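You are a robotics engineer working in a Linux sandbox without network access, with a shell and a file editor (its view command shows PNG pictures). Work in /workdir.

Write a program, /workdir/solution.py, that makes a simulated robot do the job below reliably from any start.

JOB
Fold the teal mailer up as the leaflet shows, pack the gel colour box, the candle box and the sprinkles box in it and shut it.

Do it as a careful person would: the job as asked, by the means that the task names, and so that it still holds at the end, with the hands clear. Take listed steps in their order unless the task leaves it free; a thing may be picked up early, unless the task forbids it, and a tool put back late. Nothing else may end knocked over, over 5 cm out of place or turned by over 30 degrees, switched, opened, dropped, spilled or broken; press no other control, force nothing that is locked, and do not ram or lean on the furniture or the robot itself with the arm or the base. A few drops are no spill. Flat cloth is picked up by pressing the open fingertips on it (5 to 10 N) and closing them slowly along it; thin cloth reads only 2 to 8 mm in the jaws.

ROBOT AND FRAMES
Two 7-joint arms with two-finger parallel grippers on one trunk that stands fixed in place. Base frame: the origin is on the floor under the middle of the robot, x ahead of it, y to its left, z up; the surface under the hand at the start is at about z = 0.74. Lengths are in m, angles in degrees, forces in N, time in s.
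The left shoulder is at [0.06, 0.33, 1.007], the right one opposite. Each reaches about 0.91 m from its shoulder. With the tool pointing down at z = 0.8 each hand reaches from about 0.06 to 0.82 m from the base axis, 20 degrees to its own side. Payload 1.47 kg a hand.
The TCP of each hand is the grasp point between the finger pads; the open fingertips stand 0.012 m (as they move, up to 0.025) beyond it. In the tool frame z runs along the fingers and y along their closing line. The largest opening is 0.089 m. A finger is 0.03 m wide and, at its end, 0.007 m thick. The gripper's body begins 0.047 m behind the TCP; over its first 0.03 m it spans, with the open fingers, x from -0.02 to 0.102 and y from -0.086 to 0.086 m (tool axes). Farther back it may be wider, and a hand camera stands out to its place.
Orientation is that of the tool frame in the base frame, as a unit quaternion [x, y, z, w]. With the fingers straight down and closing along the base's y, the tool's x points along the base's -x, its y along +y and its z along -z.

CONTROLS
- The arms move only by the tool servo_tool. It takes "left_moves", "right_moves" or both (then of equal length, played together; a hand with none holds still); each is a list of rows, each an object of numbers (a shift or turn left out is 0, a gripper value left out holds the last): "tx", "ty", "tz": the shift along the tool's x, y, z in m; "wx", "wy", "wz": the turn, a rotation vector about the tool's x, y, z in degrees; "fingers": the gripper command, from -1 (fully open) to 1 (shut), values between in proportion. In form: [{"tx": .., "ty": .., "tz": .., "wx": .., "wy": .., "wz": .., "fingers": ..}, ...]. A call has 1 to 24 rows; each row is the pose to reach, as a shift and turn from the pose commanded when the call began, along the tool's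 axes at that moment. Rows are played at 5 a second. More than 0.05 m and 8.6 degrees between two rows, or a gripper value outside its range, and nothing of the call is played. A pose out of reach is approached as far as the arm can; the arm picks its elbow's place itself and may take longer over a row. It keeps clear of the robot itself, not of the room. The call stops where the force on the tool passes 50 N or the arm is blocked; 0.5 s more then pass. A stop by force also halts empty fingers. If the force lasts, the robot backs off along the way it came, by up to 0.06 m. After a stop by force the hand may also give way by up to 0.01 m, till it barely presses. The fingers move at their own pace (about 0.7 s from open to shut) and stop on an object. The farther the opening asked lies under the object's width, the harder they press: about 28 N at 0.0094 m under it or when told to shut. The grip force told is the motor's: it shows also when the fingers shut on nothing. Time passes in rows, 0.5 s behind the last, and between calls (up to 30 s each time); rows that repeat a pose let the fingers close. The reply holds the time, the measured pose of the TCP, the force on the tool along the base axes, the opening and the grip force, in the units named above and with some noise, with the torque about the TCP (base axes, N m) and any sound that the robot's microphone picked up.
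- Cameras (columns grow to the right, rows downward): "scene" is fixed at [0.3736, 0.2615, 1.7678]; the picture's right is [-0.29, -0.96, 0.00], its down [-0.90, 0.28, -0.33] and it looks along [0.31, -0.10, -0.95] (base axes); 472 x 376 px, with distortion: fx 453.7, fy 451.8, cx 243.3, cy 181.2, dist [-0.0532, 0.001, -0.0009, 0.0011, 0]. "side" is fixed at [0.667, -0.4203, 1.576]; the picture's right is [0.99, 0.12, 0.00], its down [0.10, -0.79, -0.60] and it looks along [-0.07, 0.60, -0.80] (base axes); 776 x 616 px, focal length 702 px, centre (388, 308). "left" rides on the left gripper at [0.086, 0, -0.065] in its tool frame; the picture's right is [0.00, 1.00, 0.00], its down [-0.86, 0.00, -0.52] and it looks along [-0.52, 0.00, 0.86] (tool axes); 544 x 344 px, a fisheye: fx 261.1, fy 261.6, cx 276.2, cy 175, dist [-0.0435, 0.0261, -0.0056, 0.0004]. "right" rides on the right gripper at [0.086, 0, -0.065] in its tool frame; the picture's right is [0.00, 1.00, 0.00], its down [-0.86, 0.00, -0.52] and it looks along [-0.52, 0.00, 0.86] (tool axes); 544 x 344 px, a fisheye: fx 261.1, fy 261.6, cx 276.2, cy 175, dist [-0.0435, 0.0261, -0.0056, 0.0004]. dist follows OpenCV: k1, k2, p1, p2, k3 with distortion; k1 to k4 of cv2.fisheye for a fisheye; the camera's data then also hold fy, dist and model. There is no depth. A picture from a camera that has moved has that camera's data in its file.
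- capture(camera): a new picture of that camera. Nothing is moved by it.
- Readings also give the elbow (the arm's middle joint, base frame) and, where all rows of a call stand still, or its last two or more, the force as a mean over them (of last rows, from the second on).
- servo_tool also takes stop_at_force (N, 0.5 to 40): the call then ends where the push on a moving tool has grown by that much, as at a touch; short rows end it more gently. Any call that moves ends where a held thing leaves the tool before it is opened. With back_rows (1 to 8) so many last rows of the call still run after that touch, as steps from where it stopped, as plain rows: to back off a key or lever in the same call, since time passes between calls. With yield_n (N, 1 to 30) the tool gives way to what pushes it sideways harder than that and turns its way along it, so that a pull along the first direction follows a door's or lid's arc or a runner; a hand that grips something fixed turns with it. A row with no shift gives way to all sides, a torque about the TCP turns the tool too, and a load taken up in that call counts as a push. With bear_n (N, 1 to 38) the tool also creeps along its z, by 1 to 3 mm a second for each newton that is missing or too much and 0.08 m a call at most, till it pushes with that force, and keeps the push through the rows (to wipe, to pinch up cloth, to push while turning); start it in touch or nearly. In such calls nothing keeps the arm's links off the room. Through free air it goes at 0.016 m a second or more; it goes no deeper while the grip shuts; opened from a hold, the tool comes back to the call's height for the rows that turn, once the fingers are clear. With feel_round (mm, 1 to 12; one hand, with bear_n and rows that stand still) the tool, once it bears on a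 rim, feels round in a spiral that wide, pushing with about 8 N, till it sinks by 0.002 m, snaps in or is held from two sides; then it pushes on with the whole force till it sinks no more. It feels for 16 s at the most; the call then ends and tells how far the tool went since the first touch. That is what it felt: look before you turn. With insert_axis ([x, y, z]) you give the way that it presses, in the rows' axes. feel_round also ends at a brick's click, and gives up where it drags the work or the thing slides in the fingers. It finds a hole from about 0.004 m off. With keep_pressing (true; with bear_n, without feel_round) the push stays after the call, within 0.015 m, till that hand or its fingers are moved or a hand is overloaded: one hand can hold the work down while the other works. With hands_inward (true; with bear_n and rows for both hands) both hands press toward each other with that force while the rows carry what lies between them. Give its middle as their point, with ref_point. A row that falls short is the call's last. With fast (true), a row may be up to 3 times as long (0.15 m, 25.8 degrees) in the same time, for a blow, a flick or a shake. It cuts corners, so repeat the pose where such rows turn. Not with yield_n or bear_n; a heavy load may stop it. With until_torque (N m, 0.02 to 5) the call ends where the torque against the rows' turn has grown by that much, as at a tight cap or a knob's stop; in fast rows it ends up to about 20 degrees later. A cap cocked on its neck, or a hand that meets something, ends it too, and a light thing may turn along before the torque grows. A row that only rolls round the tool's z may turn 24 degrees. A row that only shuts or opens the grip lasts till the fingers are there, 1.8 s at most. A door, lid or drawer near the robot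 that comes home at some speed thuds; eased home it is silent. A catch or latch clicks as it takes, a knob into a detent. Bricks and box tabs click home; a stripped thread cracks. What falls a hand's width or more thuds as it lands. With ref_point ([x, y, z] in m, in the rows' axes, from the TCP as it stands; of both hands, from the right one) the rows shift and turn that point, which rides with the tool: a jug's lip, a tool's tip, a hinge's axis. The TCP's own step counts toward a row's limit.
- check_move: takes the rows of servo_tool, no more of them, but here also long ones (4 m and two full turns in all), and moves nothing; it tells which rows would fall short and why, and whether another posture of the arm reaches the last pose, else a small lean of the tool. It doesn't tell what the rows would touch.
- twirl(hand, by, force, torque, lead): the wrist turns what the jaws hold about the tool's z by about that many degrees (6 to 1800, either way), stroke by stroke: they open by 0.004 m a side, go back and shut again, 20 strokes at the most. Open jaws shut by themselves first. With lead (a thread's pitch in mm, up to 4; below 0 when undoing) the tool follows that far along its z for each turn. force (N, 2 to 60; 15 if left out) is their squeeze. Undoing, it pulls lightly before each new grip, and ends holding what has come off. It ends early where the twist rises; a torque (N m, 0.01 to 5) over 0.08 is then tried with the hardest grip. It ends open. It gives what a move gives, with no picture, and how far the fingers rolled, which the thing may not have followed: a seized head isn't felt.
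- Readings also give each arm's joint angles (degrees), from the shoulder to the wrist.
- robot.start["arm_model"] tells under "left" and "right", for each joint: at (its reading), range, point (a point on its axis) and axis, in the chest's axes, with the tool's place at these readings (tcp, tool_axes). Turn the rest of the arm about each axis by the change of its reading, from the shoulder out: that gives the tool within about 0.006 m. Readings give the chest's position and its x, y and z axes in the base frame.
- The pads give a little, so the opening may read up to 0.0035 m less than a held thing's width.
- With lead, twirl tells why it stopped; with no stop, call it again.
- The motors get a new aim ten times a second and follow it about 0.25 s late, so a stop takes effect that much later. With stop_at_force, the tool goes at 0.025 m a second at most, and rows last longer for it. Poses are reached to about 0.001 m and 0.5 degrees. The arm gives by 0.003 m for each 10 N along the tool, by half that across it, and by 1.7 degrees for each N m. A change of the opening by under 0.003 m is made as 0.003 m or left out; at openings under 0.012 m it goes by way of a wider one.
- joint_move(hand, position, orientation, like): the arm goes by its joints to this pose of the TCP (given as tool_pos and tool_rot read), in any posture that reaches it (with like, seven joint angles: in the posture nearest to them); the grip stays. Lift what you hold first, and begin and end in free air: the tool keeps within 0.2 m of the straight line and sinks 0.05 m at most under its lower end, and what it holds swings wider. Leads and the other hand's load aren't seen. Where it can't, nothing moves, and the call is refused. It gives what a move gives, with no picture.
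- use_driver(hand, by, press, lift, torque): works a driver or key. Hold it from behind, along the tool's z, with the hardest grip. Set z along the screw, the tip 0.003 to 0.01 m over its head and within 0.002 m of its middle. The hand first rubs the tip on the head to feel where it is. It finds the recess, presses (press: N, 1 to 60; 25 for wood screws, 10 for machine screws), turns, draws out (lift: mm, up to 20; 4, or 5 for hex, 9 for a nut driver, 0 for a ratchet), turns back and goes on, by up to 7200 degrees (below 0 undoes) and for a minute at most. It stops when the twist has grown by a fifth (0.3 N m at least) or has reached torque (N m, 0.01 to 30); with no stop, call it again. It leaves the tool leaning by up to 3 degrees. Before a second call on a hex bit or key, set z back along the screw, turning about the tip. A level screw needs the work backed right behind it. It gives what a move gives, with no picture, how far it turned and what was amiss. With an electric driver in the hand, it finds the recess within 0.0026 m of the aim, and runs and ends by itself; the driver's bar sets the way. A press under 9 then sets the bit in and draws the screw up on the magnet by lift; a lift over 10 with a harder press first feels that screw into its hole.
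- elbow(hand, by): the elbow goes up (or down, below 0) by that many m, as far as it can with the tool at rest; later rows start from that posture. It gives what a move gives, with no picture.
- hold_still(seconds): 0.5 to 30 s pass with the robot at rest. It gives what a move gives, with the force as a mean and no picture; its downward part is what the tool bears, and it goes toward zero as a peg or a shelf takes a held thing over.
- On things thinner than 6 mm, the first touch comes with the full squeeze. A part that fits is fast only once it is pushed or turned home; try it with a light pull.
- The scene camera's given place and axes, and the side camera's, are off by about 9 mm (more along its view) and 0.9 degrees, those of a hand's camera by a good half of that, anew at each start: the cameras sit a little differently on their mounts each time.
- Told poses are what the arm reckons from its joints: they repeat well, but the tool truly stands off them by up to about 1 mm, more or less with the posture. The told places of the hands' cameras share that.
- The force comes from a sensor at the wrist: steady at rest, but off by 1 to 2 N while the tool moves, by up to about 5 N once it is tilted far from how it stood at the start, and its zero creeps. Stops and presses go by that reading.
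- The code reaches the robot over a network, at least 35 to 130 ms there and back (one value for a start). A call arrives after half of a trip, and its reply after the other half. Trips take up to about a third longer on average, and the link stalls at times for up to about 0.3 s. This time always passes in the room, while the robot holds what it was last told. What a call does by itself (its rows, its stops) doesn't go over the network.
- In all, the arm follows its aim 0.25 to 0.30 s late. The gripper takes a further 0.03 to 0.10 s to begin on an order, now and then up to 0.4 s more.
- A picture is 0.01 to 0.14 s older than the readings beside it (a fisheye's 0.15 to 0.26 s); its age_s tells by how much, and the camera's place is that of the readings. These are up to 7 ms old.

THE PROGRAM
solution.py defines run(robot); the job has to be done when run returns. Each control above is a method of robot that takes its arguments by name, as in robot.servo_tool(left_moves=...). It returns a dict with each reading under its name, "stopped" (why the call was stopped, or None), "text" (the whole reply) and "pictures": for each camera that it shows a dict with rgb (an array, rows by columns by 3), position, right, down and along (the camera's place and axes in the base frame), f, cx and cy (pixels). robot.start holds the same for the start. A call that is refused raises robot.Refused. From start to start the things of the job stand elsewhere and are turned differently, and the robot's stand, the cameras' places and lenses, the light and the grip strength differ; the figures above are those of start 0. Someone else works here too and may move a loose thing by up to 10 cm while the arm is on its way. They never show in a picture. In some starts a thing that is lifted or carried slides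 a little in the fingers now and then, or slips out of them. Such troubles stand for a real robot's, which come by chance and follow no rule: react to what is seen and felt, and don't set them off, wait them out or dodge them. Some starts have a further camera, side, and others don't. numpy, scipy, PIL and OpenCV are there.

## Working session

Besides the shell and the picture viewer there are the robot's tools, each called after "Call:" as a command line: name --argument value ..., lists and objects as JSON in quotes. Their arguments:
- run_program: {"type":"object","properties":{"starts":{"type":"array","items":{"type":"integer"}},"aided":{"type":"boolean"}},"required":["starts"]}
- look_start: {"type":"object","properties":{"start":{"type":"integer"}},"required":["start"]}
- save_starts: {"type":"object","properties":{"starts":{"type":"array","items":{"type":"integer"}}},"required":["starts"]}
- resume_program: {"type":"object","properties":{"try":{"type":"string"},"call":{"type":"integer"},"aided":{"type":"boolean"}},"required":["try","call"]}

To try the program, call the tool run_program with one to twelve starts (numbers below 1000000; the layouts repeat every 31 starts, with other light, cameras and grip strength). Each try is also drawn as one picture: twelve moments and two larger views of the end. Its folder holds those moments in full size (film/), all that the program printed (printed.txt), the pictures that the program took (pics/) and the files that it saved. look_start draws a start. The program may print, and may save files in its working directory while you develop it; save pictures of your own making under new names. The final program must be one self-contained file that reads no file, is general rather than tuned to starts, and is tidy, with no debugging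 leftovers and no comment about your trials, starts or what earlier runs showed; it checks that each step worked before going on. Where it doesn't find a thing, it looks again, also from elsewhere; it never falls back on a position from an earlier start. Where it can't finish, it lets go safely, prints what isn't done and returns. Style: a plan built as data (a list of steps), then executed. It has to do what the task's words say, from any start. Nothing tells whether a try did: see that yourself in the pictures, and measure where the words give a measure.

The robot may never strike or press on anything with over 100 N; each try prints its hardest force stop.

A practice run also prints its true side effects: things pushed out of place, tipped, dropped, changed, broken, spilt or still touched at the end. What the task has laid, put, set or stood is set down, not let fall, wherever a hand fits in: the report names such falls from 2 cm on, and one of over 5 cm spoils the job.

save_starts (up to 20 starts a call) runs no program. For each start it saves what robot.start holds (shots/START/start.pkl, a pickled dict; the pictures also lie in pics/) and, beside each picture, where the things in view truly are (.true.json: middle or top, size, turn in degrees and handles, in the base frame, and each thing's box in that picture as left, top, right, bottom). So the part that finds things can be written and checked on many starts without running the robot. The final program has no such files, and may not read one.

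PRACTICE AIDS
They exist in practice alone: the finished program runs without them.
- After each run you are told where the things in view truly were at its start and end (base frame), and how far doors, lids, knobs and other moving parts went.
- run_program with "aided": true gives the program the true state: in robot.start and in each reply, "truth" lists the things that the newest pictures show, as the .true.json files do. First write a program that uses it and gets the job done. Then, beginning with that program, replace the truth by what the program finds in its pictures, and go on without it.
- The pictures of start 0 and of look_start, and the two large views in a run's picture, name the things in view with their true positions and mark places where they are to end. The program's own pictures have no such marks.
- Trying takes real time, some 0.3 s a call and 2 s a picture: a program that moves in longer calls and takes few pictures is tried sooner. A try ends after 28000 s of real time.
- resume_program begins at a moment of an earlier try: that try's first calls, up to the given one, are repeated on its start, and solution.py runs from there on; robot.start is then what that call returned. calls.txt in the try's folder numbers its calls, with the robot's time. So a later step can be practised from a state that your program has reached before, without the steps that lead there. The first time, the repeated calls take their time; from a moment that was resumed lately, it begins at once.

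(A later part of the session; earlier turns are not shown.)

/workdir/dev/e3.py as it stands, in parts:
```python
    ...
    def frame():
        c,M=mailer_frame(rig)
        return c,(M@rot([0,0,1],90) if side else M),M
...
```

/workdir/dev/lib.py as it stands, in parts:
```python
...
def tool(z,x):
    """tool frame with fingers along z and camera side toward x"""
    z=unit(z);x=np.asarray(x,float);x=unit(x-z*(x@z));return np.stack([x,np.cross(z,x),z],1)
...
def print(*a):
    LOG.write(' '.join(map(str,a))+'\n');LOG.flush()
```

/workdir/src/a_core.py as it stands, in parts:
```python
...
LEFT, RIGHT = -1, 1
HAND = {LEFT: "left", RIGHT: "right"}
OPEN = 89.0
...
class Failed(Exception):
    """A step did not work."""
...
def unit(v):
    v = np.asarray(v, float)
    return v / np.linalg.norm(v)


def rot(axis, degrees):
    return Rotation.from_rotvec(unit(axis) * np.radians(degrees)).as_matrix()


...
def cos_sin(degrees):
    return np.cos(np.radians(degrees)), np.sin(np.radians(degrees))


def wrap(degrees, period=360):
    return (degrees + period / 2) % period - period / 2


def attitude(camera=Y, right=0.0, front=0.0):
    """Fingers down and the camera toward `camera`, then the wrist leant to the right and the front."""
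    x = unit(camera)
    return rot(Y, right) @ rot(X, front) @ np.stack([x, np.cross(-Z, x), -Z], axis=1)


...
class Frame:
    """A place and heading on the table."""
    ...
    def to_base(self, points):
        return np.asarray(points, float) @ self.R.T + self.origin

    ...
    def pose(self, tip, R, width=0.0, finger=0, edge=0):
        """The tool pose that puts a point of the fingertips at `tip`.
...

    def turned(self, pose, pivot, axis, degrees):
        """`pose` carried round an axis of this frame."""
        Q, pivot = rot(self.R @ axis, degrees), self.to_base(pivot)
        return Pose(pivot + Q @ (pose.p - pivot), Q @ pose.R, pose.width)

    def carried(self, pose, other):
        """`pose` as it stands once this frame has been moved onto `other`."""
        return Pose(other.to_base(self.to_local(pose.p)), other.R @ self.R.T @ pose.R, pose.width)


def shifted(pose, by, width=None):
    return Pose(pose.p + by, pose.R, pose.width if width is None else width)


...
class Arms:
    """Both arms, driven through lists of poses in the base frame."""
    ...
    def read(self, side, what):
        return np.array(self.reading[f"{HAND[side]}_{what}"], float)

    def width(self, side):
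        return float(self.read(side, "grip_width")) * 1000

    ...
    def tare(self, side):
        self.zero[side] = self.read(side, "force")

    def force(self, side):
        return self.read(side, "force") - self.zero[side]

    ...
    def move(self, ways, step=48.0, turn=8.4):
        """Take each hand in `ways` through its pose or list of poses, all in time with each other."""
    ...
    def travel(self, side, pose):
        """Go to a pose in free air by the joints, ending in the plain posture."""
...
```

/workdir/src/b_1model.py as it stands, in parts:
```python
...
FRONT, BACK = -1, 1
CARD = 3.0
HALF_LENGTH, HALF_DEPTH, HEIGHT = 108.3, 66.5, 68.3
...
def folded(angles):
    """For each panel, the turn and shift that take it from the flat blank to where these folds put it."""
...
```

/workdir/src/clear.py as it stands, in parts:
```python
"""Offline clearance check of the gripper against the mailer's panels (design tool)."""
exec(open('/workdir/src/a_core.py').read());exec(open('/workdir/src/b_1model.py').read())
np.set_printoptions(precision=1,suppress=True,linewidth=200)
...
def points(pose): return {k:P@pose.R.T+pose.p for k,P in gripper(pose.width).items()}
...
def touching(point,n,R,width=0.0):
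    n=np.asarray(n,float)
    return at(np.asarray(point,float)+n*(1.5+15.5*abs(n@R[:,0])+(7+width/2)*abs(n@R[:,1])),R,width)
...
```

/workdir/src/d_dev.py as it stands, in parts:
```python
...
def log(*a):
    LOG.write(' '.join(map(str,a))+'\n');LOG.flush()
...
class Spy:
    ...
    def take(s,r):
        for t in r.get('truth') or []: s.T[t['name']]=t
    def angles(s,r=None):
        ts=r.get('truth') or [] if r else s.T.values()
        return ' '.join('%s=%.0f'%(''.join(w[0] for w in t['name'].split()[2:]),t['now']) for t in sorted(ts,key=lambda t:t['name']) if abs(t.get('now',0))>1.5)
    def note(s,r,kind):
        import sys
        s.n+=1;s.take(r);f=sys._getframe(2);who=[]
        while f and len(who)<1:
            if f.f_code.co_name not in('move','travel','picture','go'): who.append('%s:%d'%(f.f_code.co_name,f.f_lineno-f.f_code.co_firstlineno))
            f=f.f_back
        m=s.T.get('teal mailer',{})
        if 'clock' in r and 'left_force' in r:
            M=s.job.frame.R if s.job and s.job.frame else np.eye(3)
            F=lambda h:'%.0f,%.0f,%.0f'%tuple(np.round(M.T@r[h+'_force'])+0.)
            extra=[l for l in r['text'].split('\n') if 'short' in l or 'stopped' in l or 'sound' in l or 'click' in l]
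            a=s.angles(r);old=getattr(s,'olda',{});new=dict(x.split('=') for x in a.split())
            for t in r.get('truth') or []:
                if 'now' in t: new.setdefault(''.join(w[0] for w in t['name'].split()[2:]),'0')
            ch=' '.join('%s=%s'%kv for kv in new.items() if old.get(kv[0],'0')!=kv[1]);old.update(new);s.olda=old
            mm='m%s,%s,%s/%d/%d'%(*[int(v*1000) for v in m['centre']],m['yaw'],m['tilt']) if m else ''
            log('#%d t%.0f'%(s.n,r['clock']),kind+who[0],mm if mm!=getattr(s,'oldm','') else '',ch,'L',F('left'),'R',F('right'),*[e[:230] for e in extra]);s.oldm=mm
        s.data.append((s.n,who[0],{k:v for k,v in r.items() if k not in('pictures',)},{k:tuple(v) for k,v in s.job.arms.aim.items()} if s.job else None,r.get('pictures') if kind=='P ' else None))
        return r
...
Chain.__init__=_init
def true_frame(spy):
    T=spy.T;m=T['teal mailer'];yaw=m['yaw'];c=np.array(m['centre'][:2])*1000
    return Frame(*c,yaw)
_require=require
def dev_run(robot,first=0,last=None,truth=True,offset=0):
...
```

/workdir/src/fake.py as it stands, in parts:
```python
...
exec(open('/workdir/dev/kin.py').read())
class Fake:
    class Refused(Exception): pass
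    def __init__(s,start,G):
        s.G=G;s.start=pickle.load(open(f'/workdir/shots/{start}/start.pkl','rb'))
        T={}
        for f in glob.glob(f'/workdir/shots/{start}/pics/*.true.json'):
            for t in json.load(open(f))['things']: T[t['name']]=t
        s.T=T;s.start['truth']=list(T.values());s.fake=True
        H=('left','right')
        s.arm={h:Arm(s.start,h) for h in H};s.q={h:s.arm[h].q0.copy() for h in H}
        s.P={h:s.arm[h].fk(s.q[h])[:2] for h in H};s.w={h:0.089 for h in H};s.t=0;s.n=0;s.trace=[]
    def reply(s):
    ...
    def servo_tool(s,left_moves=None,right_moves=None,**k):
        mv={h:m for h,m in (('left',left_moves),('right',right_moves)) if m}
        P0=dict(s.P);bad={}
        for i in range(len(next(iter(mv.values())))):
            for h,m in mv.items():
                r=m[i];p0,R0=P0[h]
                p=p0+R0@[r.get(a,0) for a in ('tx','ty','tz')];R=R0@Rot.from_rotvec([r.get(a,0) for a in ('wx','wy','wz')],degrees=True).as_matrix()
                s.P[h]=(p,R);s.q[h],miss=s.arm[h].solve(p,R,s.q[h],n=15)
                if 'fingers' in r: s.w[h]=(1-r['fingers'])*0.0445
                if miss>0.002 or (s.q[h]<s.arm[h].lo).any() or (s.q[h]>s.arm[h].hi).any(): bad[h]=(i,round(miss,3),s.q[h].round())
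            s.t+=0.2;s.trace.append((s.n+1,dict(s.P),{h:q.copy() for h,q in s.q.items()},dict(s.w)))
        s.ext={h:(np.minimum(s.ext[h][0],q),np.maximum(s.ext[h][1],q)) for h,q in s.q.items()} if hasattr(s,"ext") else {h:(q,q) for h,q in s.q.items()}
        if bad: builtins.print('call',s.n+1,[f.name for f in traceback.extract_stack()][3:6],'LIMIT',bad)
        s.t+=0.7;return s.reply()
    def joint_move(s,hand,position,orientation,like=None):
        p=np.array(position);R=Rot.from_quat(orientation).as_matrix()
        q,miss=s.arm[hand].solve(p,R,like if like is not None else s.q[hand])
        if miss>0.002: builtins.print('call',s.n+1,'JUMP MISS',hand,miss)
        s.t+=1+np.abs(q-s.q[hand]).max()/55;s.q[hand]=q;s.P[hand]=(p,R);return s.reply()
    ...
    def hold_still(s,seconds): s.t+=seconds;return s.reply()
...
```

View /workdir/v/a.png

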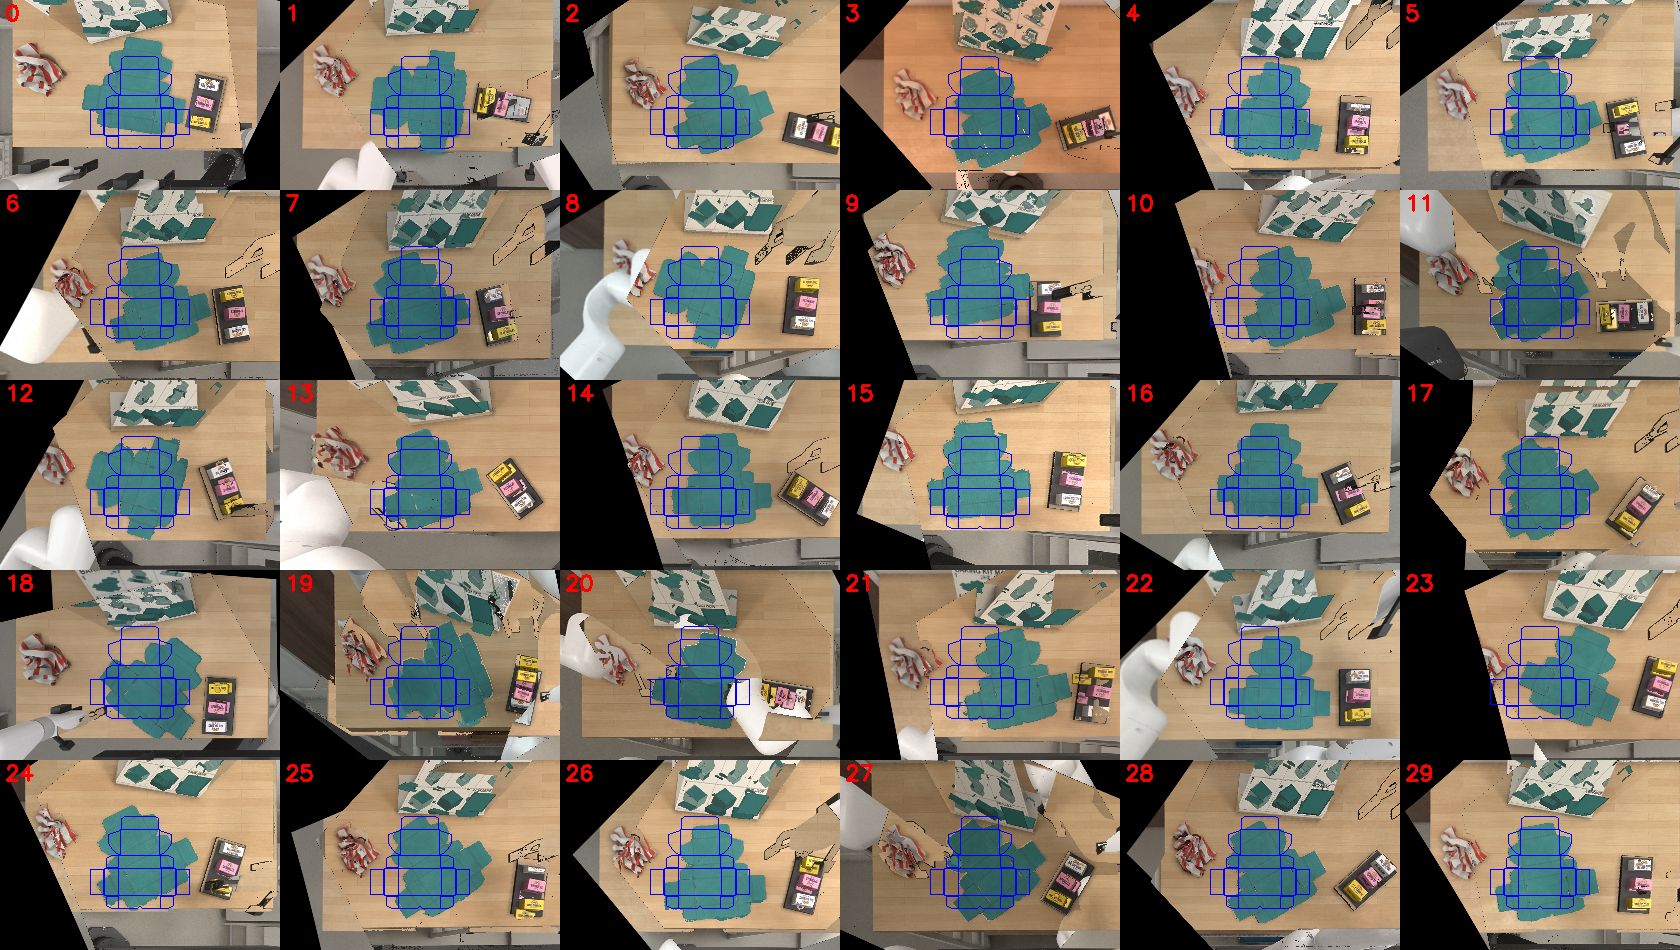

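```bash
cd /workdir/src; python3 - <<'EOF'
s=open('a_core.py').read()
s=s.replace('''    def turned(self, pose, pivot, axis, degrees):''','''    def touching(self, point, normal, R):
        """The tool pose in which the shut fingertips touch the card at `point`, from the side of `normal`."""
        reach = CARD / 2 + 15.5 * abs(normal @ R[:, 0]) + 7 * abs(normal @ R[:, 1])
        return self.pose(point + reach * normal, R)

    def turned(self, pose, pivot, axis, degrees):''')
open('a_core.py','w').write(s)
EOF
cat > c_job.py <<'EOF'


# ------------------------------------------------------------------------------------- steps

BASE = Frame(0, 0, 0)
TILTED = attitude(front=26)


class Job:
    def __init__(self, robot):
        self.arms = Arms(robot)
        self.frame = None
        self.angles = {}

    def at(self, *args, **options):
        return self.frame.pose(*args, **options)

    def go(self, side, way, **pace):
        self.arms.move({side: way}, **pace)

    def raised(self, side, by, width=None):
        return shifted(self.arms.aim[side], self.frame.R @ by, width)

    def beside(self, pose, by):
        return shifted(pose, self.frame.R @ by)

    def behind(self, panel, point, angles, R):
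        """The pose that touches the outer face of `panel`, at this point of the flat blank, under these folds."""
        turn, shift = folded({**self.angles, **angles})[panel]
        return self.frame.touching(turn @ [*point, CARD / 2] + shift, -turn[:, 2], R)

    def wait(self, seconds):
        self.arms.reading = self.arms.robot.hold_still(seconds=float(seconds))

    def outward(self, side, point):
        """The level direction from a shoulder to a point."""
        return unit((point - self.arms.chain[side].points[0]) * [1, 1, 0])

    def give(self, side, force):
        """How far an arm yields to this force on its tool."""
        r = self.outward(side, self.arms.aim[side].p)
        return (0.45 * np.eye(3) + 0.18 * (np.outer(r, Z) + np.outer(Z, r))) @ force

    def bear_down(self, side, touch, force):
        """From just above `touch`, press straight down there and stay."""
        self.arms.tare(side)
        self.go(side, [touch, shifted(touch, -self.give(side, force * Z))], step=7)
        for _ in range(4):
            missing = force * Z - self.arms.force(side)
            if abs(missing[2]) < 0.2 * force:
                return
            self.go(side, shifted(self.arms.aim[side], -self.give(side, missing)))
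        raise Failed("the hand did not come to bear on the mailer")

    def hold(self, side, spot, R, force, over=100):
        """Pin the card to the table at `spot`, coming over from where the hand is at this height."""
        touch = self.frame.touching(np.r_[spot, CARD / 2], Z, R)
        rise = max(0, touch.p[2] + over - self.arms.aim[side].p[2])
        self.go(side, [self.raised(side, rise * Z), shifted(touch, over * Z), shifted(touch, 18 * Z)])
        self.bear_down(side, touch, force)

    def park(self):
        for side in (LEFT, RIGHT):
            self.arms.travel(side, BASE.pose([400, -side * 330, 250], attitude(X), OPEN))

    def pry_side(self, side, front):
        """Lift the free edge of a side wall by friction and bend it till it stays up."""
        R = attitude(right=2.5 * side, front=front)
        outer = int(np.sign(R[0, 1])) * side

        def pad(inward, z):
            return self.at([side * (250 - inward), -14 * bool(front), z], R, OPEN, outer, -bool(front))

        self.go(side, [pad(-9, 60), pad(-9, 8)])
        self.arms.tare(side)
        for z in (-1, -2, -3, -4):
            self.go(side, pad(-8, z), step=4)
            if self.arms.force(side)[2] > 2.5:
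                break
        for feed in (4.5, 6.5, 8.5):
            self.go(side, pad(feed, z), step=3)
            if side * self.frame.R[:, 0] @ self.arms.force(side) > 5:
                break
        curl = [(0.4, 3), (1.2, 8), (2.5, 14), (4.7, 22), (8, 31), (12, 41), (17, 50),
                (24, 58), (32, 65), (42, 70), (52, 72), (62, 72)]
        self.go(side, [pad(feed + inward, z + 1 + up) for inward, up in curl])
        self.go(side, [pad(55, 88), pad(-12, 88)])
        self.angles["top", side] = 32

    def take_handle(self, side, front):
        """Sweep the bent-up inner wall upright with one pad and pinch it."""
        R = attitude(front=front)
        outer = int(np.sign(R[0, 1])) * side
        sweep = [(262, 85), (262, 14), (240, 14), (226, 22), (212, 30), (197, 36), (184, 38)]
        way = [self.at([side * x, 0, z], R, 50, outer) for x, z in sweep]
        self.go(side, way + [self.at([side * 181.5, 0, 38], R, 50)], step=30)
        self.go(side, [self.at([side * 181.5, 0, 38], R)] * 2)
        log('width',self.arms.width(side),self.arms.read(side,'grasp_force'))
        self.angles["top", side] = 62

    def make_handle(self):
        self.look()
        away = self.frame.R.T @ self.outward(RIGHT, self.frame.to_base([70, 0, 0]))
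        self.arms.travel(LEFT, self.at([-215, 0, 110], attitude(), OPEN))
        self.hold(RIGHT, [70, 0], rot(np.cross(away, Z), 20) @ attitude(away), 20)
        self.pry_side(LEFT, 0)
        self.look()
        self.take_handle(LEFT, 0)

    def drag(self):
        self.go(RIGHT, [self.raised(RIGHT, [0, 0, 100]), BASE.pose([520, -130, 150], attitude(X), 0)])
        self.look()
        goal = self.goal()
        self.go(LEFT, self.frame.carried(self.arms.aim[LEFT], goal), step=20, turn=5)
        self.frame = goal
        self.look()

    def under_wing(self, end, angle):
        """The right hand's pose under the wing, with the blank's tail turned up round a crease of the floor."""
        (c, s), radius = cos_sin(angle), 213 - end * HALF_DEPTH
        return self.at([136, end * HALF_DEPTH + radius * c + 16 * s, radius * s - 20 * c], attitude(right=58))

    def lift_tail(self):
        grip, rest = self.arms.aim[LEFT], self.under_wing(FRONT, 8)
        self.arms.move({LEFT: [grip, self.frame.turned(grip, [0, -134, 0], X, 13)],
                        RIGHT: [self.beside(rest, [45, 0, 70]), self.beside(rest, [45, 0, 0])]}, step=30)
        self.go(RIGHT, rest, step=15)
        self.go(LEFT, self.frame.turned(grip, [0, -134, 0], X, 4), step=15)
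        self.go(LEFT, [self.raised(LEFT, [0, 0, 0], 30)] + [self.raised(LEFT, [-15, 0, 0], OPEN)] * 2
                + [self.raised(LEFT, [-20, 0, 70], OPEN)])

    def kink_front(self):
        self.look()
        self.hold(LEFT, [45, -100], attitude(-X), 22)
        self.look()
        self.go(RIGHT, [self.under_wing(FRONT, a) for a in (15, 25, 35, 45, 55, 65, 72)], step=30)
        self.go(RIGHT, [self.under_wing(FRONT, a) for a in (60, 50, 40, 32)], step=30)
        self.go(LEFT, self.raised(LEFT, [0, 0, 65]), step=20)
        self.go(RIGHT, [self.under_wing(FRONT, a) for a in (20, 8)], step=20)
        self.angles["wall", FRONT] = 30

    def raise_back(self):
        self.look()
        self.hold(LEFT, [50, -40], attitude(-X, front=19), 25, over=55)
        self.look()
        wall, R = ("wall", BACK), attitude(right=42, front=-8)
        self.go(RIGHT, [self.under_wing(BACK, a) for a in range(20, 101, 10)])
        self.go(RIGHT, [self.behind("lid", [132, 210], {wall: 118}, R)], step=20)
        self.go(RIGHT, [self.behind("lid", [85, 200], {wall: 120}, R)], step=15)
        self.go(RIGHT, [self.behind(wall, [80, 122], {wall: 118}, R)], step=15)
        self.go(RIGHT, [self.behind(wall, [80, 122], {wall: a}, R) for a in (125, 132, 139)])
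        self.wait(30)
        self.go(RIGHT, [self.behind(wall, [80, 122], {wall: a}, R) for a in (125, 110, 95)])
        self.go(RIGHT, [self.raised(RIGHT, [10, 50, 0]), self.raised(RIGHT, [140, 50, 30])], step=30)
        self.angles.update({wall: 87, "lid": -10})

    def raise_front(self):
        self.look()
        self.hold(LEFT, [-68, 3], attitude(-X, right=-8), 28, over=30)
        self.look()
        wall, R = ("wall", FRONT), attitude(X, right=8)
        self.go(RIGHT, [self.at([240, 20, 110], attitude(X + Y, right=20)), self.at([150, -150, 90], R),
                        self.at([55, -152, 70], R), self.at([55, -152, 14], R)])
        sweep = [(134, 14), (122, 24), (108, 35), (92, 45), (76, 52)]
        self.go(RIGHT, [self.at([55, -y, z], R) for y, z in sweep], step=12)
        self.go(RIGHT, [self.behind(wall, [55, -122], {wall: a}, R) for a in (100, 110, 120, 130, 138)])
        self.wait(30)
        self.go(RIGHT, [self.behind(wall, [55, -122], {wall: a}, R) for a in (125, 110, 95)]
                + [self.at([55, -100, 60], R), self.at([55, -100, 100], R)])
        self.angles[wall] = 87

    def fold_ear(self, side, end):
        self.look()
        ear = "ear", side, end
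        R = attitude(side * X, right=side * (24 if end == BACK else 12), front=24 if end == BACK else 0)

        def push(angle):
            radius = np.interp(angle, [0, 70, 140], [56, 44, 40])
            return self.behind(ear, [side * (105 + radius), end * 107], {ear: angle}, R)

        start = self.beside(push(0), [0, end * 14, 0])
        if end == BACK:
            self.go(side, [self.at([side * 215, 0, 100], R), self.beside(start, [side * 45, 0, 45]), start])
        else:
            self.go(side, [self.beside(start, [0, 0, 60]), start])
        self.go(side, [push(a) for a in range(0, 136, 15)])
        self.wait(5)
        self.go(side, [push(120), push(105), self.beside(push(95), [side * 25, -22 * (end == BACK), 60])], step=20)
        self.angles[ear] = 78

    def change_holds(self):
        self.look()
        self.go(LEFT, [self.raised(LEFT, [0, 0, 120]), self.at([-165, -10, 110], attitude(-X, right=-8))])
        self.hold(RIGHT, [68, 3], attitude(X, right=8), 25)

    def lay_handle_back(self):
        self.look()
        R = attitude(-X, right=-8)
        way = [(165, 110), (165, 52), (195, 48), (212, 34), (222, 18), (226, 8)]
        self.go(LEFT, [self.at([-x, -10, z], R) for x, z in way], step=20)
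        self.go(LEFT, [self.at([-x, -10, z], R) for x, z in ((215, 40), (215, 100))], step=20)
        self.angles["top", LEFT] = 32

    def roll_side(self, side):
        self.look()
        inner = -int(np.sign(TILTED[0, 1])) * side

        def pad(x, z, width=70):
            return self.at([side * (x + 7), 0, z], TILTED, width, inner)

        self.go(side, [pad(256, 100), pad(256, 14)])
        self.go(side, [pad(x, z) for x, z in ((235, 14), (205, 36), (178, 58))], step=15)
        self.go(side, [pad(x, z) for x, z in ((160, 75), (135, 87), (108, 93))], step=15)
        self.go(side, [pad(x, z) for x, z in ((85, 92), (60, 68))], step=10)
        self.go(side, [pad(62, 46, 56)], step=8)
        self.go(side, [pad(74, 34, 46), self.at([side * 104.8, 0, 30], TILTED, 26)], step=8)
        self.go(side, [self.at([side * 104.8, 0, 28], TILTED)] * 3)
        log('width',self.arms.width(side),self.arms.read(side,'grasp_force'))
        self.angles.update({(name, side): 90 for name in ("outer", "top", "inner")})
        self.angles.update({("ear", side, end): 90 for end in (FRONT, BACK)})

    def pry_right(self):
        self.go(RIGHT, [self.raised(RIGHT, [0, 0, 120]), self.at([215, -14, 110], TILTED, OPEN)])
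        self.bear_down(LEFT, self.arms.aim[LEFT], 15)
        self.look()
        self.pry_side(RIGHT, 26)


PLAN = [
    ("park", Job.park),
    ("handle", Job.make_handle),
    ("drag", Job.drag),
    ("tail", Job.lift_tail),
    ("kink", Job.kink_front),
    ("raise back", Job.raise_back),
    ("raise front", Job.raise_front),
    ("ear", Job.fold_ear, RIGHT, BACK),
    ("ear", Job.fold_ear, RIGHT, FRONT),
    ("change", Job.change_holds),
    ("lay", Job.lay_handle_back),
    ("ear", Job.fold_ear, LEFT, BACK),
    ("ear", Job.fold_ear, LEFT, FRONT),
    ("roll", Job.roll_side, LEFT),
    ("pry", Job.pry_right),
    ("roll", Job.roll_side, RIGHT),
]
EOF
cat > e_truth.py <<'EOF'
def true_frame(spy):
    T=spy.T;m=T['teal mailer'];A=[[0,0]];B=[m['centre'][:2]]
    for n,p in (('front wall',(0,-66.5)),('back wall',(0,66.5)),('left outer wall',(-108.3,0)),('right outer wall',(108.3,0))):
        t=T.get('teal mailer '+n)
        if t and t['seen']==m['seen']: A.append(p);B.append(t['pivot'][:2])
    A=np.array(A,float);B=np.array(B)*1000;a=A-A.mean(0);b=B-B.mean(0)
    w=(a*a).sum();yaw=m['yaw']
    if w>1: yaw+=wrap(np.degrees(np.arctan2((a[:,0]*b[:,1]-a[:,1]*b[:,0]).sum(),(a*b).sum()))-yaw)*w/(w+57**2)
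    return Frame(*(B.mean(0)-rot(Z,yaw)[:2,:2]@A.mean(0)),yaw)
TRUE_NAME={('wall',-1):'front wall',('wall',1):'back wall','lid':'lid','flap':'tuck flap'}
for _s in HAND:
    TRUE_NAME.update({k:HAND[_s]+' '+v for k,v in {('ear',_s,-1):'front ear',('ear',_s,1):'back ear',('wing',_s):'lid wing',('outer',_s):'outer wall',('top',_s):'wall top',('inner',_s):'inner wall'}.items()})
def true_angles(spy): return {k:spy.T['teal mailer '+v]['now'] for k,v in TRUE_NAME.items() if 'teal mailer '+v in spy.T}
def use_truth(job,spy):
    def look():
        if not spy.fake or job.frame is None: job.frame=true_frame(spy);job.angles=true_angles(spy)
    job.look=look;look();f0=job.frame
    b=spy.T.get('black slate board') or spy.T.get('sprinkles box')
    if b:
        c,s=np.abs(cos_sin(b['yaw']));edge=b['centre'][1]*1000+140*c+75*s
        job.goal=lambda:Frame(np.clip(f0.origin[0]+5,455,490),max(140,edge+272),-90)
EOF
python3 - <<'EOF'
s=open('/workdir/src/d_dev.py').read()
a=s.index('def true_frame');b=s.index('_require=')
s=s[:a]+s[b:]
s=s.replace("s.T[t['name']]=t\n","s.T[t['name']]=dict(t,seen=s.n)\n")
s=s.replace("'picture','go')","'picture','go','wait')")
open('/workdir/src/d_dev.py','w').write(s)
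s=open('/workdir/src/fake.py').read()
s=s.replace("            s.t+=0.2;","            s.check(mv);s.t+=0.2;")
s=s.replace("    def joint_move(s,","""    def check(s,mv):
        if not CLEAR: return
        f=sys._getframe(2)
        while f.f_code.co_name in('move','go','servo_tool'): f=f.f_back
        job=f.f_locals['self'];who='%s:%d'%(f.f_code.co_name,f.f_lineno-f.f_code.co_firstlineno)
        L={h:job.frame.carried(C['Pose'](p*1000,R,s.w[h]*1000),C['F0']) for h,(p,R) in s.P.items()}
        for h in mv:
            for k,v in C['clearance'](L[h],job.angles,L['left' if h=='right' else 'right'],limit=6).items():
                if k[0] in('tip','finger') and not k[1].startswith('other'): k=('F',k[1])
                d=s.hits.setdefault((s.n+1,who,h[0]),{});d[k]=min(d.get(k,99),v)
    def joint_move(s,""")
s=s.replace("s.trace=[]","s.trace=[];s.hits={}")
s=s.replace("class Fake:","CLEAR=os.environ.get('CLEAR');C={};exec(open('/workdir/src/clear.py').read(),C)\nclass Fake:")
s+="""        for k,d in f.hits.items():
            if k[0]>=int(CLEAR): print(*k,' '.join('%s/%s=%.0f'%(*a,v) for a,v in d.items()))
"""
open('/workdir/src/fake.py','w').write(s)
EOF
./mk "0,None"; python3 fake.py 14 0 7 19 1; CLEAR=1 python3 fake.py 14
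```

```text
14 time 242 calls 93 ('l', [-118, -11, -1, 132, -59, -10, -113], [13, 18, 130, 158, 105, 46, 174]) ('r', [-19, 2, -29, 71, -81, -8, -32], [56, 64, 41, 140, 65, 56, 152])
0 time 245 calls 93 ('l', [-68, -12, -3, 100, -75, -11, -72], [-11, 37, 59, 155, 63, 53, 165]) ('r', [-5, 9, -10, 47, -54, 1, -17], [59, 79, 49, 126, 54, 56, 151])
7 time 244 calls 93 ('l', [-88, -19, -2, 134, -7, -6, -125], [0, 15, 112, 163, 131, 50, 123]) ('r', [-14, 9, -10, 73, -72, -4, -27], [57, 66, 53, 136, 66, 56, 159])
19 time 250 calls 94 ('l', [-118, -11, -6, 122, -57, -10, -110], [48, 22, 127, 158, 103, 46, 173]) ('r', [-17, 2, -30, 71, -81, -8, -32], [57, 64, 38, 140, 65, 56, 151])
1 time 248 calls 93 ('l', [-54, -16, -15, 126, -70, -14, -91], [22, 20, 59, 158, 70, 50, 166]) ('r', [-8, 9, -9, 53, -59, 0, -20], [56, 75, 48, 129, 57, 56, 151])Traceback (most recent call last):
  File "/workdir/src/fake.py", line 60, in <module>
    f=Fake(int(st),G);G['Job'].bear_down=lambda j,side,touch,force:j.go(side,touch,step=7);G['run'](f);print(st,'time',round(f.t),'calls',f.n,*[(h[0],list(map(int,a)),list(map(int,b))) for h,(a,b) in f.ext.items()])
                                                                                           ~~~~~~~~^^^
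  File "/workdir/solution.py", line 629, in run
    def run(robot): dev_run(robot,0,None)
                    ~~~~~~~^^^^^^^^^^^^^^
  File "/workdir/solution.py", line 599, in dev_run
    log('==',name,'after call',spy.n);step(job,*args)
                                      ~~~~^^^^^^^^^^^
  File "/workdir/solution.py", line 401, in make_handle
    self.hold(RIGHT, [70, 0], rot(np.cross(away, Z), 20) @ attitude(away), 20)
    ~~~~~~~~~^^^^^^^^^^^^^^^^^^^^^^^^^^^^^^^^^^^^^^^^^^^^^^^^^^^^^^^^^^^^^^^^^
  File "/workdir/solution.py", line 356, in hold
    self.bear_down(side, touch, force)
    ~~~~~~~~~~~~~~^^^^^^^^^^^^^^^^^^^^
  File "/workdir/src/fake.py", line 60, in <lambda>
    f=Fake(int(st),G);G['Job'].bear_down=lambda j,side,touch,force:j.go(side,touch,step=7);G['run'](f);print(st,'time',round(f.t),'calls',f.n,*[(h[0],list(map(int,a)),list(map(int,b))) for h,(a,b) in f.ext.items()])
                                                                   ~~~~^^^^^^^^^^^^^^^^^^^
  File "/workdir/solution.py", line 315, in go
    self.arms.move({side: way}, **pace)
    ~~~~~~~~~~~~~~^^^^^^^^^^^^^^^^^^^^^
  File "/workdir/solution.py", line 217, in move
    self.reading = self.robot.servo_tool(
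                   ~~~~~~~~~~~~~~~~~~~~~^
        **{HAND[side] + "_moves": [self.row(side, pose) for pose in path] for side, path in part.items()})
        ^^^^^^^^^^^^^^^^^^^^^^^^^^^^^^^^^^^^^^^^^^^^^^^^^^^^^^^^^^^^^^^^^^^^^^^^^^^^^^^^^^^^^^^^^^^^^^^^^^
  File "/workdir/solution.py", line 580, in servo_tool
    def servo_tool(s,**k): return s.note(s.r.servo_tool(**k),'')
                                         ~~~~~~~~~~~~~~^^^^^
  File "/workdir/src/fake.py", line 35, in servo_tool
    s.check(mv);s.t+=0.2;s.trace.append((s.n+1,dict(s.P),{h:q.copy() for h,q in s.q.items()},dict(s.w)))
    ~~~~~~~^^^^
  File "/workdir/src/fake.py", line 43, in check
    job=f.f_locals['self'];who='%s:%d'%(f.f_code.co_name,f.f_lineno-f.f_code.co_firstlineno)
        ~~~~~~~~~~^^^^^^^^
KeyError: "local variable ''self'' is not defined"
```

```bash
cd /workdir/src; sed -i "s/in('move','go','servo_tool')/in('move','go','servo_tool','<lambda>')/" fake.py; CLEAR=1 python3 fake.py 14 | cut -c1-260
```

```text
14 time 242 calls 93 ('l', [-118, -11, -1, 132, -59, -10, -113], [13, 18, 130, 158, 105, 46, 174]) ('r', [-19, 2, -29, 71, -81, -8, -32], [56, 64, 41, 140, 65, 56, 152])
5 hold:5 r F/floor=-0 F/table=3
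7 pry_side:11 l F/table=-1 F/outer-=-0 F/top-=6
8 pry_side:11 l F/table=-2 F/outer-=-1 F/top-=6
9 pry_side:11 l F/table=-3 F/outer-=-1 F/top-=6
10 pry_side:11 l F/table=-4 F/outer-=-1 F/top-=6
11 pry_side:15 l F/table=-4 F/outer-=-1 F/inner-=-1
12 pry_side:15 l F/table=-4 F/outer-=-1 F/inner-=-1
13 pry_side:15 l F/table=-4 F/outer-=-1 F/inner-=-1
14 pry_side:20 l F/table=-0 F/outer-=1 F/inner-=-1
16 take_handle:6 l F/inner-=-1
19 drag:4 l F/inner-=-1
20 lift_tail:2 l F/inner-=4
23 lift_tail:6 l F/inner-=-1
25 hold:5 l F/wall-=-0 F/table=3
31 hold:5 l F/floor=-0 F/table=3
34 raise_back:7 r tip/other.body=27 tip/other.knuckle=33 finger/other.body=34
35 raise_back:8 r tip/other.knuckle=30 tip/other.body=29
41 hold:5 l F/floor=-0 F/table=3
43 raise_front:8 r F/wall-=-1
47 fold_ear:11 r F/ear++=-0
48 fold_ear:14 r F/ear++=-1
52 fold_ear:14 r F/ear+-=-1
57 hold:5 r F/floor=-0 F/table=3
58 lay_handle_back:4 l F/inner-=-1 knuckle/inner-=3 F/table=6
59 lay_handle_back:5 l F/inner-=-1 knuckle/inner-=0
60 fold_ear:11 l F/ear-+=-0
61 fold_ear:14 l F/ear-+=-1
65 fold_ear:14 l F/ear--=-1
68 roll_side:7 l knuckle/inner-=3
69 roll_side:8 l F/inner-=-1 knuckle/inner-=3
72 roll_side:11 l F/ear--=6 F/ear-+=6
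73 roll_side:12 l F/ear--=-1 F/ear-+=-1
74 roll_side:13 l F/ear--=-1 F/ear-+=3 knuckle/ear--=2
76 pry_right:2 l F/ear--=-1 F/ear-+=-1 F/outer-=-1 F/inner-=-1 F/top-=-1
78 pry_side:11 r F/table=-2 F/outer+=-0 F/top+=6
79 pry_side:11 r F/table=-3 F/outer+=-1 F/top+=6
80 pry_side:11 r F/table=-4 F/outer+=-1 F/top+=6
81 pry_side:11 r F/table=-5 F/outer+=-1 F/top+=6
82 pry_side:15 r F/table=-5 F/outer+=-1 F/inner+=-1 knuckle/ear+-=-1
83 pry_side:15 r F/table=-5 F/outer+=-1 F/inner+=-1 knuckle/ear+-=-1
84 pry_side:15 r F/table=-5 F/outer+=-1 F/inner+=-1 knuckle/ear+-=-1
85 pry_side:20 r F/table=-1 F/outer+=1 F/inner+=-1 knuckle/ear+-=-1 F/ear+-=4
87 roll_side:7 r knuckle/inner+=3
88 roll_side:8 r F/inner+=-1 knuckle/inner+=3
91 roll_side:11 r F/ear+-=6 F/ear++=6
92 roll_side:12 r F/ear+-=-1 F/ear++=-1
93 roll_side:13 r F/ear+-=-1 F/ear++=3 knuckle/ear+-=2
```

```bash
cd /workdir/src; sed -i 's/R = attitude(right=2.5 \* side, front=front)/R = attitude(right=6 * side, front=front)/; s/z\], R, OPEN, outer, -bool(front))/z], R, 65, outer, -bool(front))/; s/for z in (-1, -2, -3, -4):/for z in (-0.5, -1.5, -2.5, -3.5):/' c_job.py; ./mk "0,None"; python3 fake.py 14
```

```text
14 time 242 calls 93 ('l', [-118, -11, -2, 132, -59, -10, -113], [13, 18, 130, 158, 105, 46, 174]) ('r', [-19, 2, -37, 71, -82, -8, -32], [60, 64, 41, 143, 65, 56, 152])
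```

Call:
run_program --starts '[14,0,7]' --aided true

```text
start 14: the program ran to its end; ended at 186 s after 73 calls; force stops 1, the hardest at 50 N; side effects: prize box is still touched; prize box left back ear is still touched; picture: runs/021_start14/film.png
truly, at the start (base frame, m): teal mailer middle [0.506, 0.13, 0.741], turned -87.0 degrees; gel colour box middle [0.45, -0.387, 0.757], turned 148.0 degrees; teal mailer inside top [0.51, 0.13, 0.743], turned -87.0 degrees; candle box middle [0.552, -0.234, 0.757], turned 149.0 degrees; sprinkles box middle [0.501, -0.31, 0.758], turned 142.0 degrees; black slate board middle [0.501, -0.31, 0.744], turned 146.0 degrees; teal mailer front wall middle [0.406, 0.124, 0.741], turned to 0.0 degrees (shut 90.0, open 0.0); teal mailer right front ear middle [0.415, -0.011, 0.741], turned to -0.0 degrees (shut 90.0, open 0.0); teal mailer right outer wall middle [0.515, -0.012, 0.741], turned to 0.0 degrees (shut 90.0, open 0.0); teal mailer back wall middle [0.607, 0.136, 0.741], turned to -0.0 degrees (shut 90.0, open 0.0); teal mailer left front ear middle [0.399, 0.259, 0.741], turned to -0.0 degrees (shut 90.0, open 0.0); teal mailer right wall top middle [0.517, -0.05, 0.741], turned to 0.0 degrees (shut 90.0, open 0.0); teal mailer left outer wall middle [0.498, 0.272, 0.741], turned to 0.0 degrees (shut 90.0, open 0.0); teal mailer right back ear middle [0.613, 0.001, 0.741], turned to 0.0 degrees (shut 90.0, open 0.0); teal mailer right inner wall middle [0.519, -0.086, 0.741], turned to 0.0 degrees (shut 90.0, open 0.0); teal mailer left wall top middle [0.495, 0.309, 0.741], turned to 0.0 degrees (shut 90.0, open 0.0)
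truly, at the end (base frame, m): teal mailer middle [0.508, 0.158, 0.741], turned -72.0 degrees; gel colour box middle [0.45, -0.387, 0.757], turned 148.0 degrees; teal mailer inside top [0.512, 0.16, 0.743], turned -72.0 degrees; candle box middle [0.552, -0.234, 0.757], turned 149.0 degrees; sprinkles box middle [0.501, -0.31, 0.758], turned 142.0 degrees; teal mailer left back ear middle [0.56, 0.318, 0.745], turned to -0.4 degrees (shut 90.0, open 0.0); teal mailer right outer wall middle [0.553, 0.023, 0.742], turned to 0.2 degrees (shut 90.0, open 0.0); teal mailer right front ear middle [0.481, 0.034, 0.786], turned to 80.9 degrees (shut 90.0, open 0.0); teal mailer left lid wing middle [0.659, 0.337, 0.755], turned to 0.2 degrees (shut 90.0, open 0.0); teal mailer right wall top middle [0.565, -0.012, 0.742], turned to -0.2 degrees (shut 90.0, open 0.0); teal mailer front wall middle [0.425, 0.131, 0.768], turned to 50.6 degrees (shut 90.0, open 0.0); teal mailer right back ear middle [0.644, 0.061, 0.745], turned to -0.2 degrees (shut 90.0, open 0.0); teal mailer left wall top middle [0.451, 0.329, 0.742], turned to 11.8 degrees (shut 90.0, open 0.0); teal mailer left inner wall middle [0.441, 0.362, 0.755], turned to 8.7 degrees (shut 90.0, open 0.0); teal mailer back wall middle [0.603, 0.19, 0.745], turned to 6.2 degrees (shut 90.0, open 0.0); teal mailer left outer wall middle [0.463, 0.294, 0.742], turned to 0.0 degrees (shut 90.0, open 0.0)
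truly, parts that move: teal mailer front wall turns from 90 (shut) to 0 (open) degrees: 0 at the start, 0 to 100.3 on the way, 50.6 at the end; teal mailer right front ear turns from 90 (shut) to 0 (open) degrees: -0 at the start, -2 to 140.3 on the way, 80.9 at the end; teal mailer right outer wall turns from 90 (shut) to 0 (open) degrees: 0 at the start, -0.3 to 0.8 on the way, 0.2 at the end; teal mailer back wall turns from 90 (shut) to 0 (open) degrees: -0 at the start, -1.4 to 9.6 on the way, 6.2 at the end; teal mailer left front ear turns from 90 (shut) to 0 (open) degrees: -0 at the start, -0 to 3.7 on the way, 1 at the end; teal mailer right wall top turns from 90 (shut) to 0 (open) degrees: 0 at the start, -0.2 to 0 on the way, -0.2 at the end; teal mailer left outer wall turns from 90 (shut) to 0 (open) degrees: 0 at the start, 0 to 6.8 on the way, 0 at the end; teal mailer right back ear turns from 90 (shut) to 0 (open) degrees: 0 at the start, -0.4 to 0.1 on the way, -0.2 at the end

start 0: the program ran to its end; ended at 31 s after 20 calls; force stops 0; side effects: none; picture: runs/021_start0/film.png
truly, at the start (base frame, m): teal mailer middle [0.576, 0.279, 0.741], turned -99.0 degrees; gel colour box middle [0.674, -0.097, 0.757], turned -100.0 degrees; teal mailer inside top [0.58, 0.278, 0.743], turned -99.0 degrees; candle box middle [0.494, -0.058, 0.757], turned -99.0 degrees; sprinkles box middle [0.584, -0.077, 0.758], turned -106.0 degrees; teal mailer right front ear middle [0.458, 0.16, 0.741], turned to -0.0 degrees (shut 90.0, open 0.0); teal mailer front wall middle [0.477, 0.293, 0.741], turned to 0.0 degrees (shut 90.0, open 0.0); teal mailer right outer wall middle [0.555, 0.138, 0.741], turned to 0.0 degrees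 (shut 90.0, open 0.0); teal mailer right wall top middle [0.549, 0.101, 0.741], turned to 0.0 degrees (shut 90.0, open 0.0); teal mailer right inner wall middle [0.544, 0.064, 0.741], turned to 0.0 degrees (shut 90.0, open 0.0); teal mailer left front ear middle [0.498, 0.427, 0.741], turned to -0.0 degrees (shut 90.0, open 0.0); black slate board middle [0.584, -0.077, 0.744], turned -102.0 degrees; teal mailer right back ear middle [0.654, 0.13, 0.741], turned to 0.0 degrees (shut 90.0, open 0.0); teal mailer back wall middle [0.675, 0.264, 0.741], turned to -0.0 degrees (shut 90.0, open 0.0); teal mailer left outer wall middle [0.597, 0.42, 0.741], turned to 0.0 degrees (shut 90.0, open 0.0); teal mailer left wall top middle [0.602, 0.456, 0.741], turned to 0.0 degrees (shut 90.0, open 0.0)
truly, at the end (base frame, m): teal mailer middle [0.565, 0.217, 0.742], turned -99.0 degrees; gel colour box middle [0.673, -0.121, 0.757], turned -92.0 degrees; teal mailer inside top [0.569, 0.217, 0.743], turned -99.0 degrees; candle box middle [0.49, -0.104, 0.757], turned -92.0 degrees; sprinkles box middle [0.581, -0.112, 0.758], turned -99.0 degrees; teal mailer left inner wall middle [0.597, 0.427, 0.759], turned to 23.2 degrees (shut 90.0, open 0.0); teal mailer left wall top middle [0.592, 0.395, 0.742], turned to 7.1 degrees (shut 90.0, open 0.0); teal mailer left outer wall middle [0.586, 0.358, 0.742], turned to -0.0 degrees (shut 90.0, open 0.0); teal mailer front wall middle [0.466, 0.232, 0.742], turned to 0.3 degrees (shut 90.0, open 0.0); teal mailer back wall middle [0.664, 0.202, 0.742], turned to -0.0 degrees (shut 90.0, open 0.0); teal mailer left front ear middle [0.487, 0.366, 0.742], turned to 0.5 degrees (shut 90.0, open 0.0); teal mailer left back ear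 middle [0.683, 0.336, 0.742], turned to 0.1 degrees (shut 90.0, open 0.0); teal mailer right outer wall middle [0.543, 0.076, 0.742], turned to 0.0 degrees (shut 90.0, open 0.0); teal mailer right front ear middle [0.447, 0.099, 0.742], turned to 0.1 degrees (shut 90.0, open 0.0); teal mailer right back ear middle [0.643, 0.069, 0.742], turned to 0.1 degrees (shut 90.0, open 0.0); teal mailer right wall top middle [0.538, 0.04, 0.742], turned to -0.0 degrees (shut 90.0, open 0.0)
truly, parts that move: teal mailer right front ear turns from 90 (shut) to 0 (open) degrees: -0 at the start, -0 to 0.2 on the way, 0.1 at the end; teal mailer front wall turns from 90 (shut) to 0 (open) degrees: 0 at the start, 0 to 0.4 on the way, 0.3 at the end; teal mailer right outer wall turns from 90 (shut) to 0 (open) degrees: 0 at the start, 0 to 0.1 on the way, 0 at the end; teal mailer right wall top turns from 90 (shut) to 0 (open) degrees: 0 at the start, 0 to 0 on the way, -0 at the end; teal mailer right inner wall turns from 90 (shut) to 0 (open) degrees: 0 at the start, 0 to 0 on the way, -0 at the end; teal mailer left front ear turns from 90 (shut) to 0 (open) degrees: -0 at the start, -0 to 0.5 on the way, 0.5 at the end; teal mailer right back ear turns from 90 (shut) to 0 (open) degrees: 0 at the start, 0 to 0.1 on the way, 0.1 at the end; teal mailer back wall turns from 90 (shut) to 0 (open) degrees: -0 at the start, -0 to -0 on the way, -0 at the end

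start 7: the program ran to its end; ended at 39 s after 21 calls; force stops 0; side effects: none; picture: runs/021_start7/film.png
truly, at the start (base frame, m): teal mailer middle [0.449, 0.255, 0.741], turned -73.0 degrees; gel colour box middle [0.557, -0.107, 0.757], turned -76.0 degrees; teal mailer inside top [0.453, 0.256, 0.743], turned -73.0 degrees; candle box middle [0.377, -0.145, 0.757], turned -75.0 degrees; sprinkles box middle [0.467, -0.126, 0.758], turned -82.0 degrees; black slate board middle [0.467, -0.126, 0.744], turned -78.0 degrees; teal mailer right inner wall middle [0.512, 0.048, 0.741], turned to 0.0 degrees (shut 90.0, open 0.0); teal mailer front wall middle [0.353, 0.225, 0.741], turned to 0.0 degrees (shut 90.0, open 0.0); teal mailer right wall top middle [0.501, 0.083, 0.741], turned to 0.0 degrees (shut 90.0, open 0.0); teal mailer right front ear middle [0.393, 0.097, 0.741], turned to -0.0 degrees (shut 90.0, open 0.0); teal mailer right outer wall middle [0.491, 0.119, 0.741], turned to 0.0 degrees (shut 90.0, open 0.0); teal mailer back wall middle [0.545, 0.284, 0.741], turned to -0.0 degrees (shut 90.0, open 0.0); teal mailer left front ear middle [0.314, 0.355, 0.741], turned to -0.0 degrees (shut 90.0, open 0.0); teal mailer left outer wall middle [0.407, 0.391, 0.741], turned to 0.0 degrees (shut 90.0, open 0.0); teal mailer right back ear middle [0.583, 0.155, 0.741], turned to 0.0 degrees (shut 90.0, open 0.0); teal mailer left wall top middle [0.396, 0.427, 0.741], turned to 0.0 degrees (shut 90.0, open 0.0)
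truly, at the end (base frame, m): teal mailer middle [0.463, 0.222, 0.741], turned -73.0 degrees; gel colour box middle [0.557, -0.107, 0.757], turned -76.0 degrees; teal mailer inside top [0.466, 0.223, 0.743], turned -73.0 degrees; candle box middle [0.377, -0.145, 0.757], turned -75.0 degrees; sprinkles box middle [0.467, -0.126, 0.758], turned -82.0 degrees; teal mailer left inner wall middle [0.398, 0.427, 0.751], turned to 3.6 degrees (shut 90.0, open 0.0); teal mailer left wall top middle [0.409, 0.393, 0.742], turned to 10.2 degrees (shut 90.0, open 0.0); teal mailer left back ear middle [0.517, 0.38, 0.742], turned to 0.4 degrees (shut 90.0, open 0.0); teal mailer left outer wall middle [0.42, 0.358, 0.742], turned to 0.1 degrees (shut 90.0, open 0.0); teal mailer right lid wing middle [0.691, 0.164, 0.742], turned to 0.0 degrees (shut 90.0, open 0.0); teal mailer right back ear middle [0.597, 0.122, 0.742], turned to 0.2 degrees (shut 90.0, open 0.0); teal mailer left lid wing middle [0.617, 0.398, 0.742], turned to 0.2 degrees (shut 90.0, open 0.0); teal mailer left front ear middle [0.328, 0.321, 0.742], turned to 0.3 degrees (shut 90.0, open 0.0); teal mailer right inner wall middle [0.527, 0.015, 0.742], turned to -0.1 degrees (shut 90.0, open 0.0); teal mailer right wall top middle [0.516, 0.05, 0.742], turned to -0.2 degrees (shut 90.0, open 0.0); teal mailer right outer wall middle [0.505, 0.085, 0.742], turned to 0.2 degrees (shut 90.0, open 0.0)
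truly, parts that move: teal mailer right inner wall turns from 90 (shut) to 0 (open) degrees: 0 at the start, -0.1 to 0 on the way, -0.1 at the end; teal mailer front wall turns from 90 (shut) to 0 (open) degrees: 0 at the start, 0 to 0.3 on the way, 0.3 at the end; teal mailer right wall top turns from 90 (shut) to 0 (open) degrees: 0 at the start, -0.2 to 0 on the way, -0.2 at the end; teal mailer right front ear turns from 90 (shut) to 0 (open) degrees: -0 at the start, -0 to 0.1 on the way, 0.1 at the end; teal mailer right outer wall turns from 90 (shut) to 0 (open) degrees: 0 at the start, 0 to 0.2 on the way, 0.2 at the end; teal mailer back wall turns from 90 (shut) to 0 (open) degrees: -0 at the start, -0 to 0.1 on the way, 0.1 at the end; teal mailer left front ear turns from 90 (shut) to 0 (open) degrees: -0 at the start, -0 to 0.3 on the way, 0.3 at the end; teal mailer left outer wall turns from 90 (shut) to 0 (open) degrees: 0 at the start, 0 to 0.1 on the way, 0.1 at the end
```

```bash
cd /workdir/src; for d in $(./last 3); do echo $d; grep -v '^#' $d/log.txt | cut -c1-200; done
```

```text
/workdir/runs/021_start0/
== park after call 0
    
== handle after call 3
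width 1.1 23.6
    liw=55 lwt=4
== drag after call 18
FAILED stopped in row 4 (left hand): the held thing left the tool; the commanded pose is now the measured one
/workdir/runs/021_start7/
== park after call 0
    
== handle after call 3
width 0.0 22.3
    liw=4 lwt=10
== drag after call 16
    liw=4 lwt=10
== tail after call 19
FAILED a pose is out of reach
/workdir/runs/021_start14/
== park after call 0
    
== handle after call 3
width 3.0 24.9
    liw=29 lwt=58
== drag after call 17
    liw=28 lwt=61
== tail after call 20
    fw=2 lfe=2 liw=13 lwt=33 rlw=3
== kink after call 25
    bw=2 fw=30 liw=13 lwt=33 l=2 rlw=2
== raise back after call 32
    bw=8 fw=30 liw=13 lwt=33 l=-2 rlw=22
== raise front after call 44
    bw=10 fw=57 liw=12 lwt=33 rlw=22
== ear after call 52
    bw=7 fw=57 liw=12 lwt=33 rlw=22
== ear after call 57
    bw=8 fw=51 liw=12 lwt=32 rfe=81 rlw=22
== change after call 62
    bw=9 fw=51 liw=12 lwt=32 rfe=81 rlw=22
== lay after call 68
    bw=9 fw=51 liw=9 lwt=12 rfe=81 rlw=22
== ear after call 71
FAILED stopped in row 9 (left hand): the force on the tool passed its limit at 50 N (the readings are from after the stop); the commanded pose is now the measured one
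```

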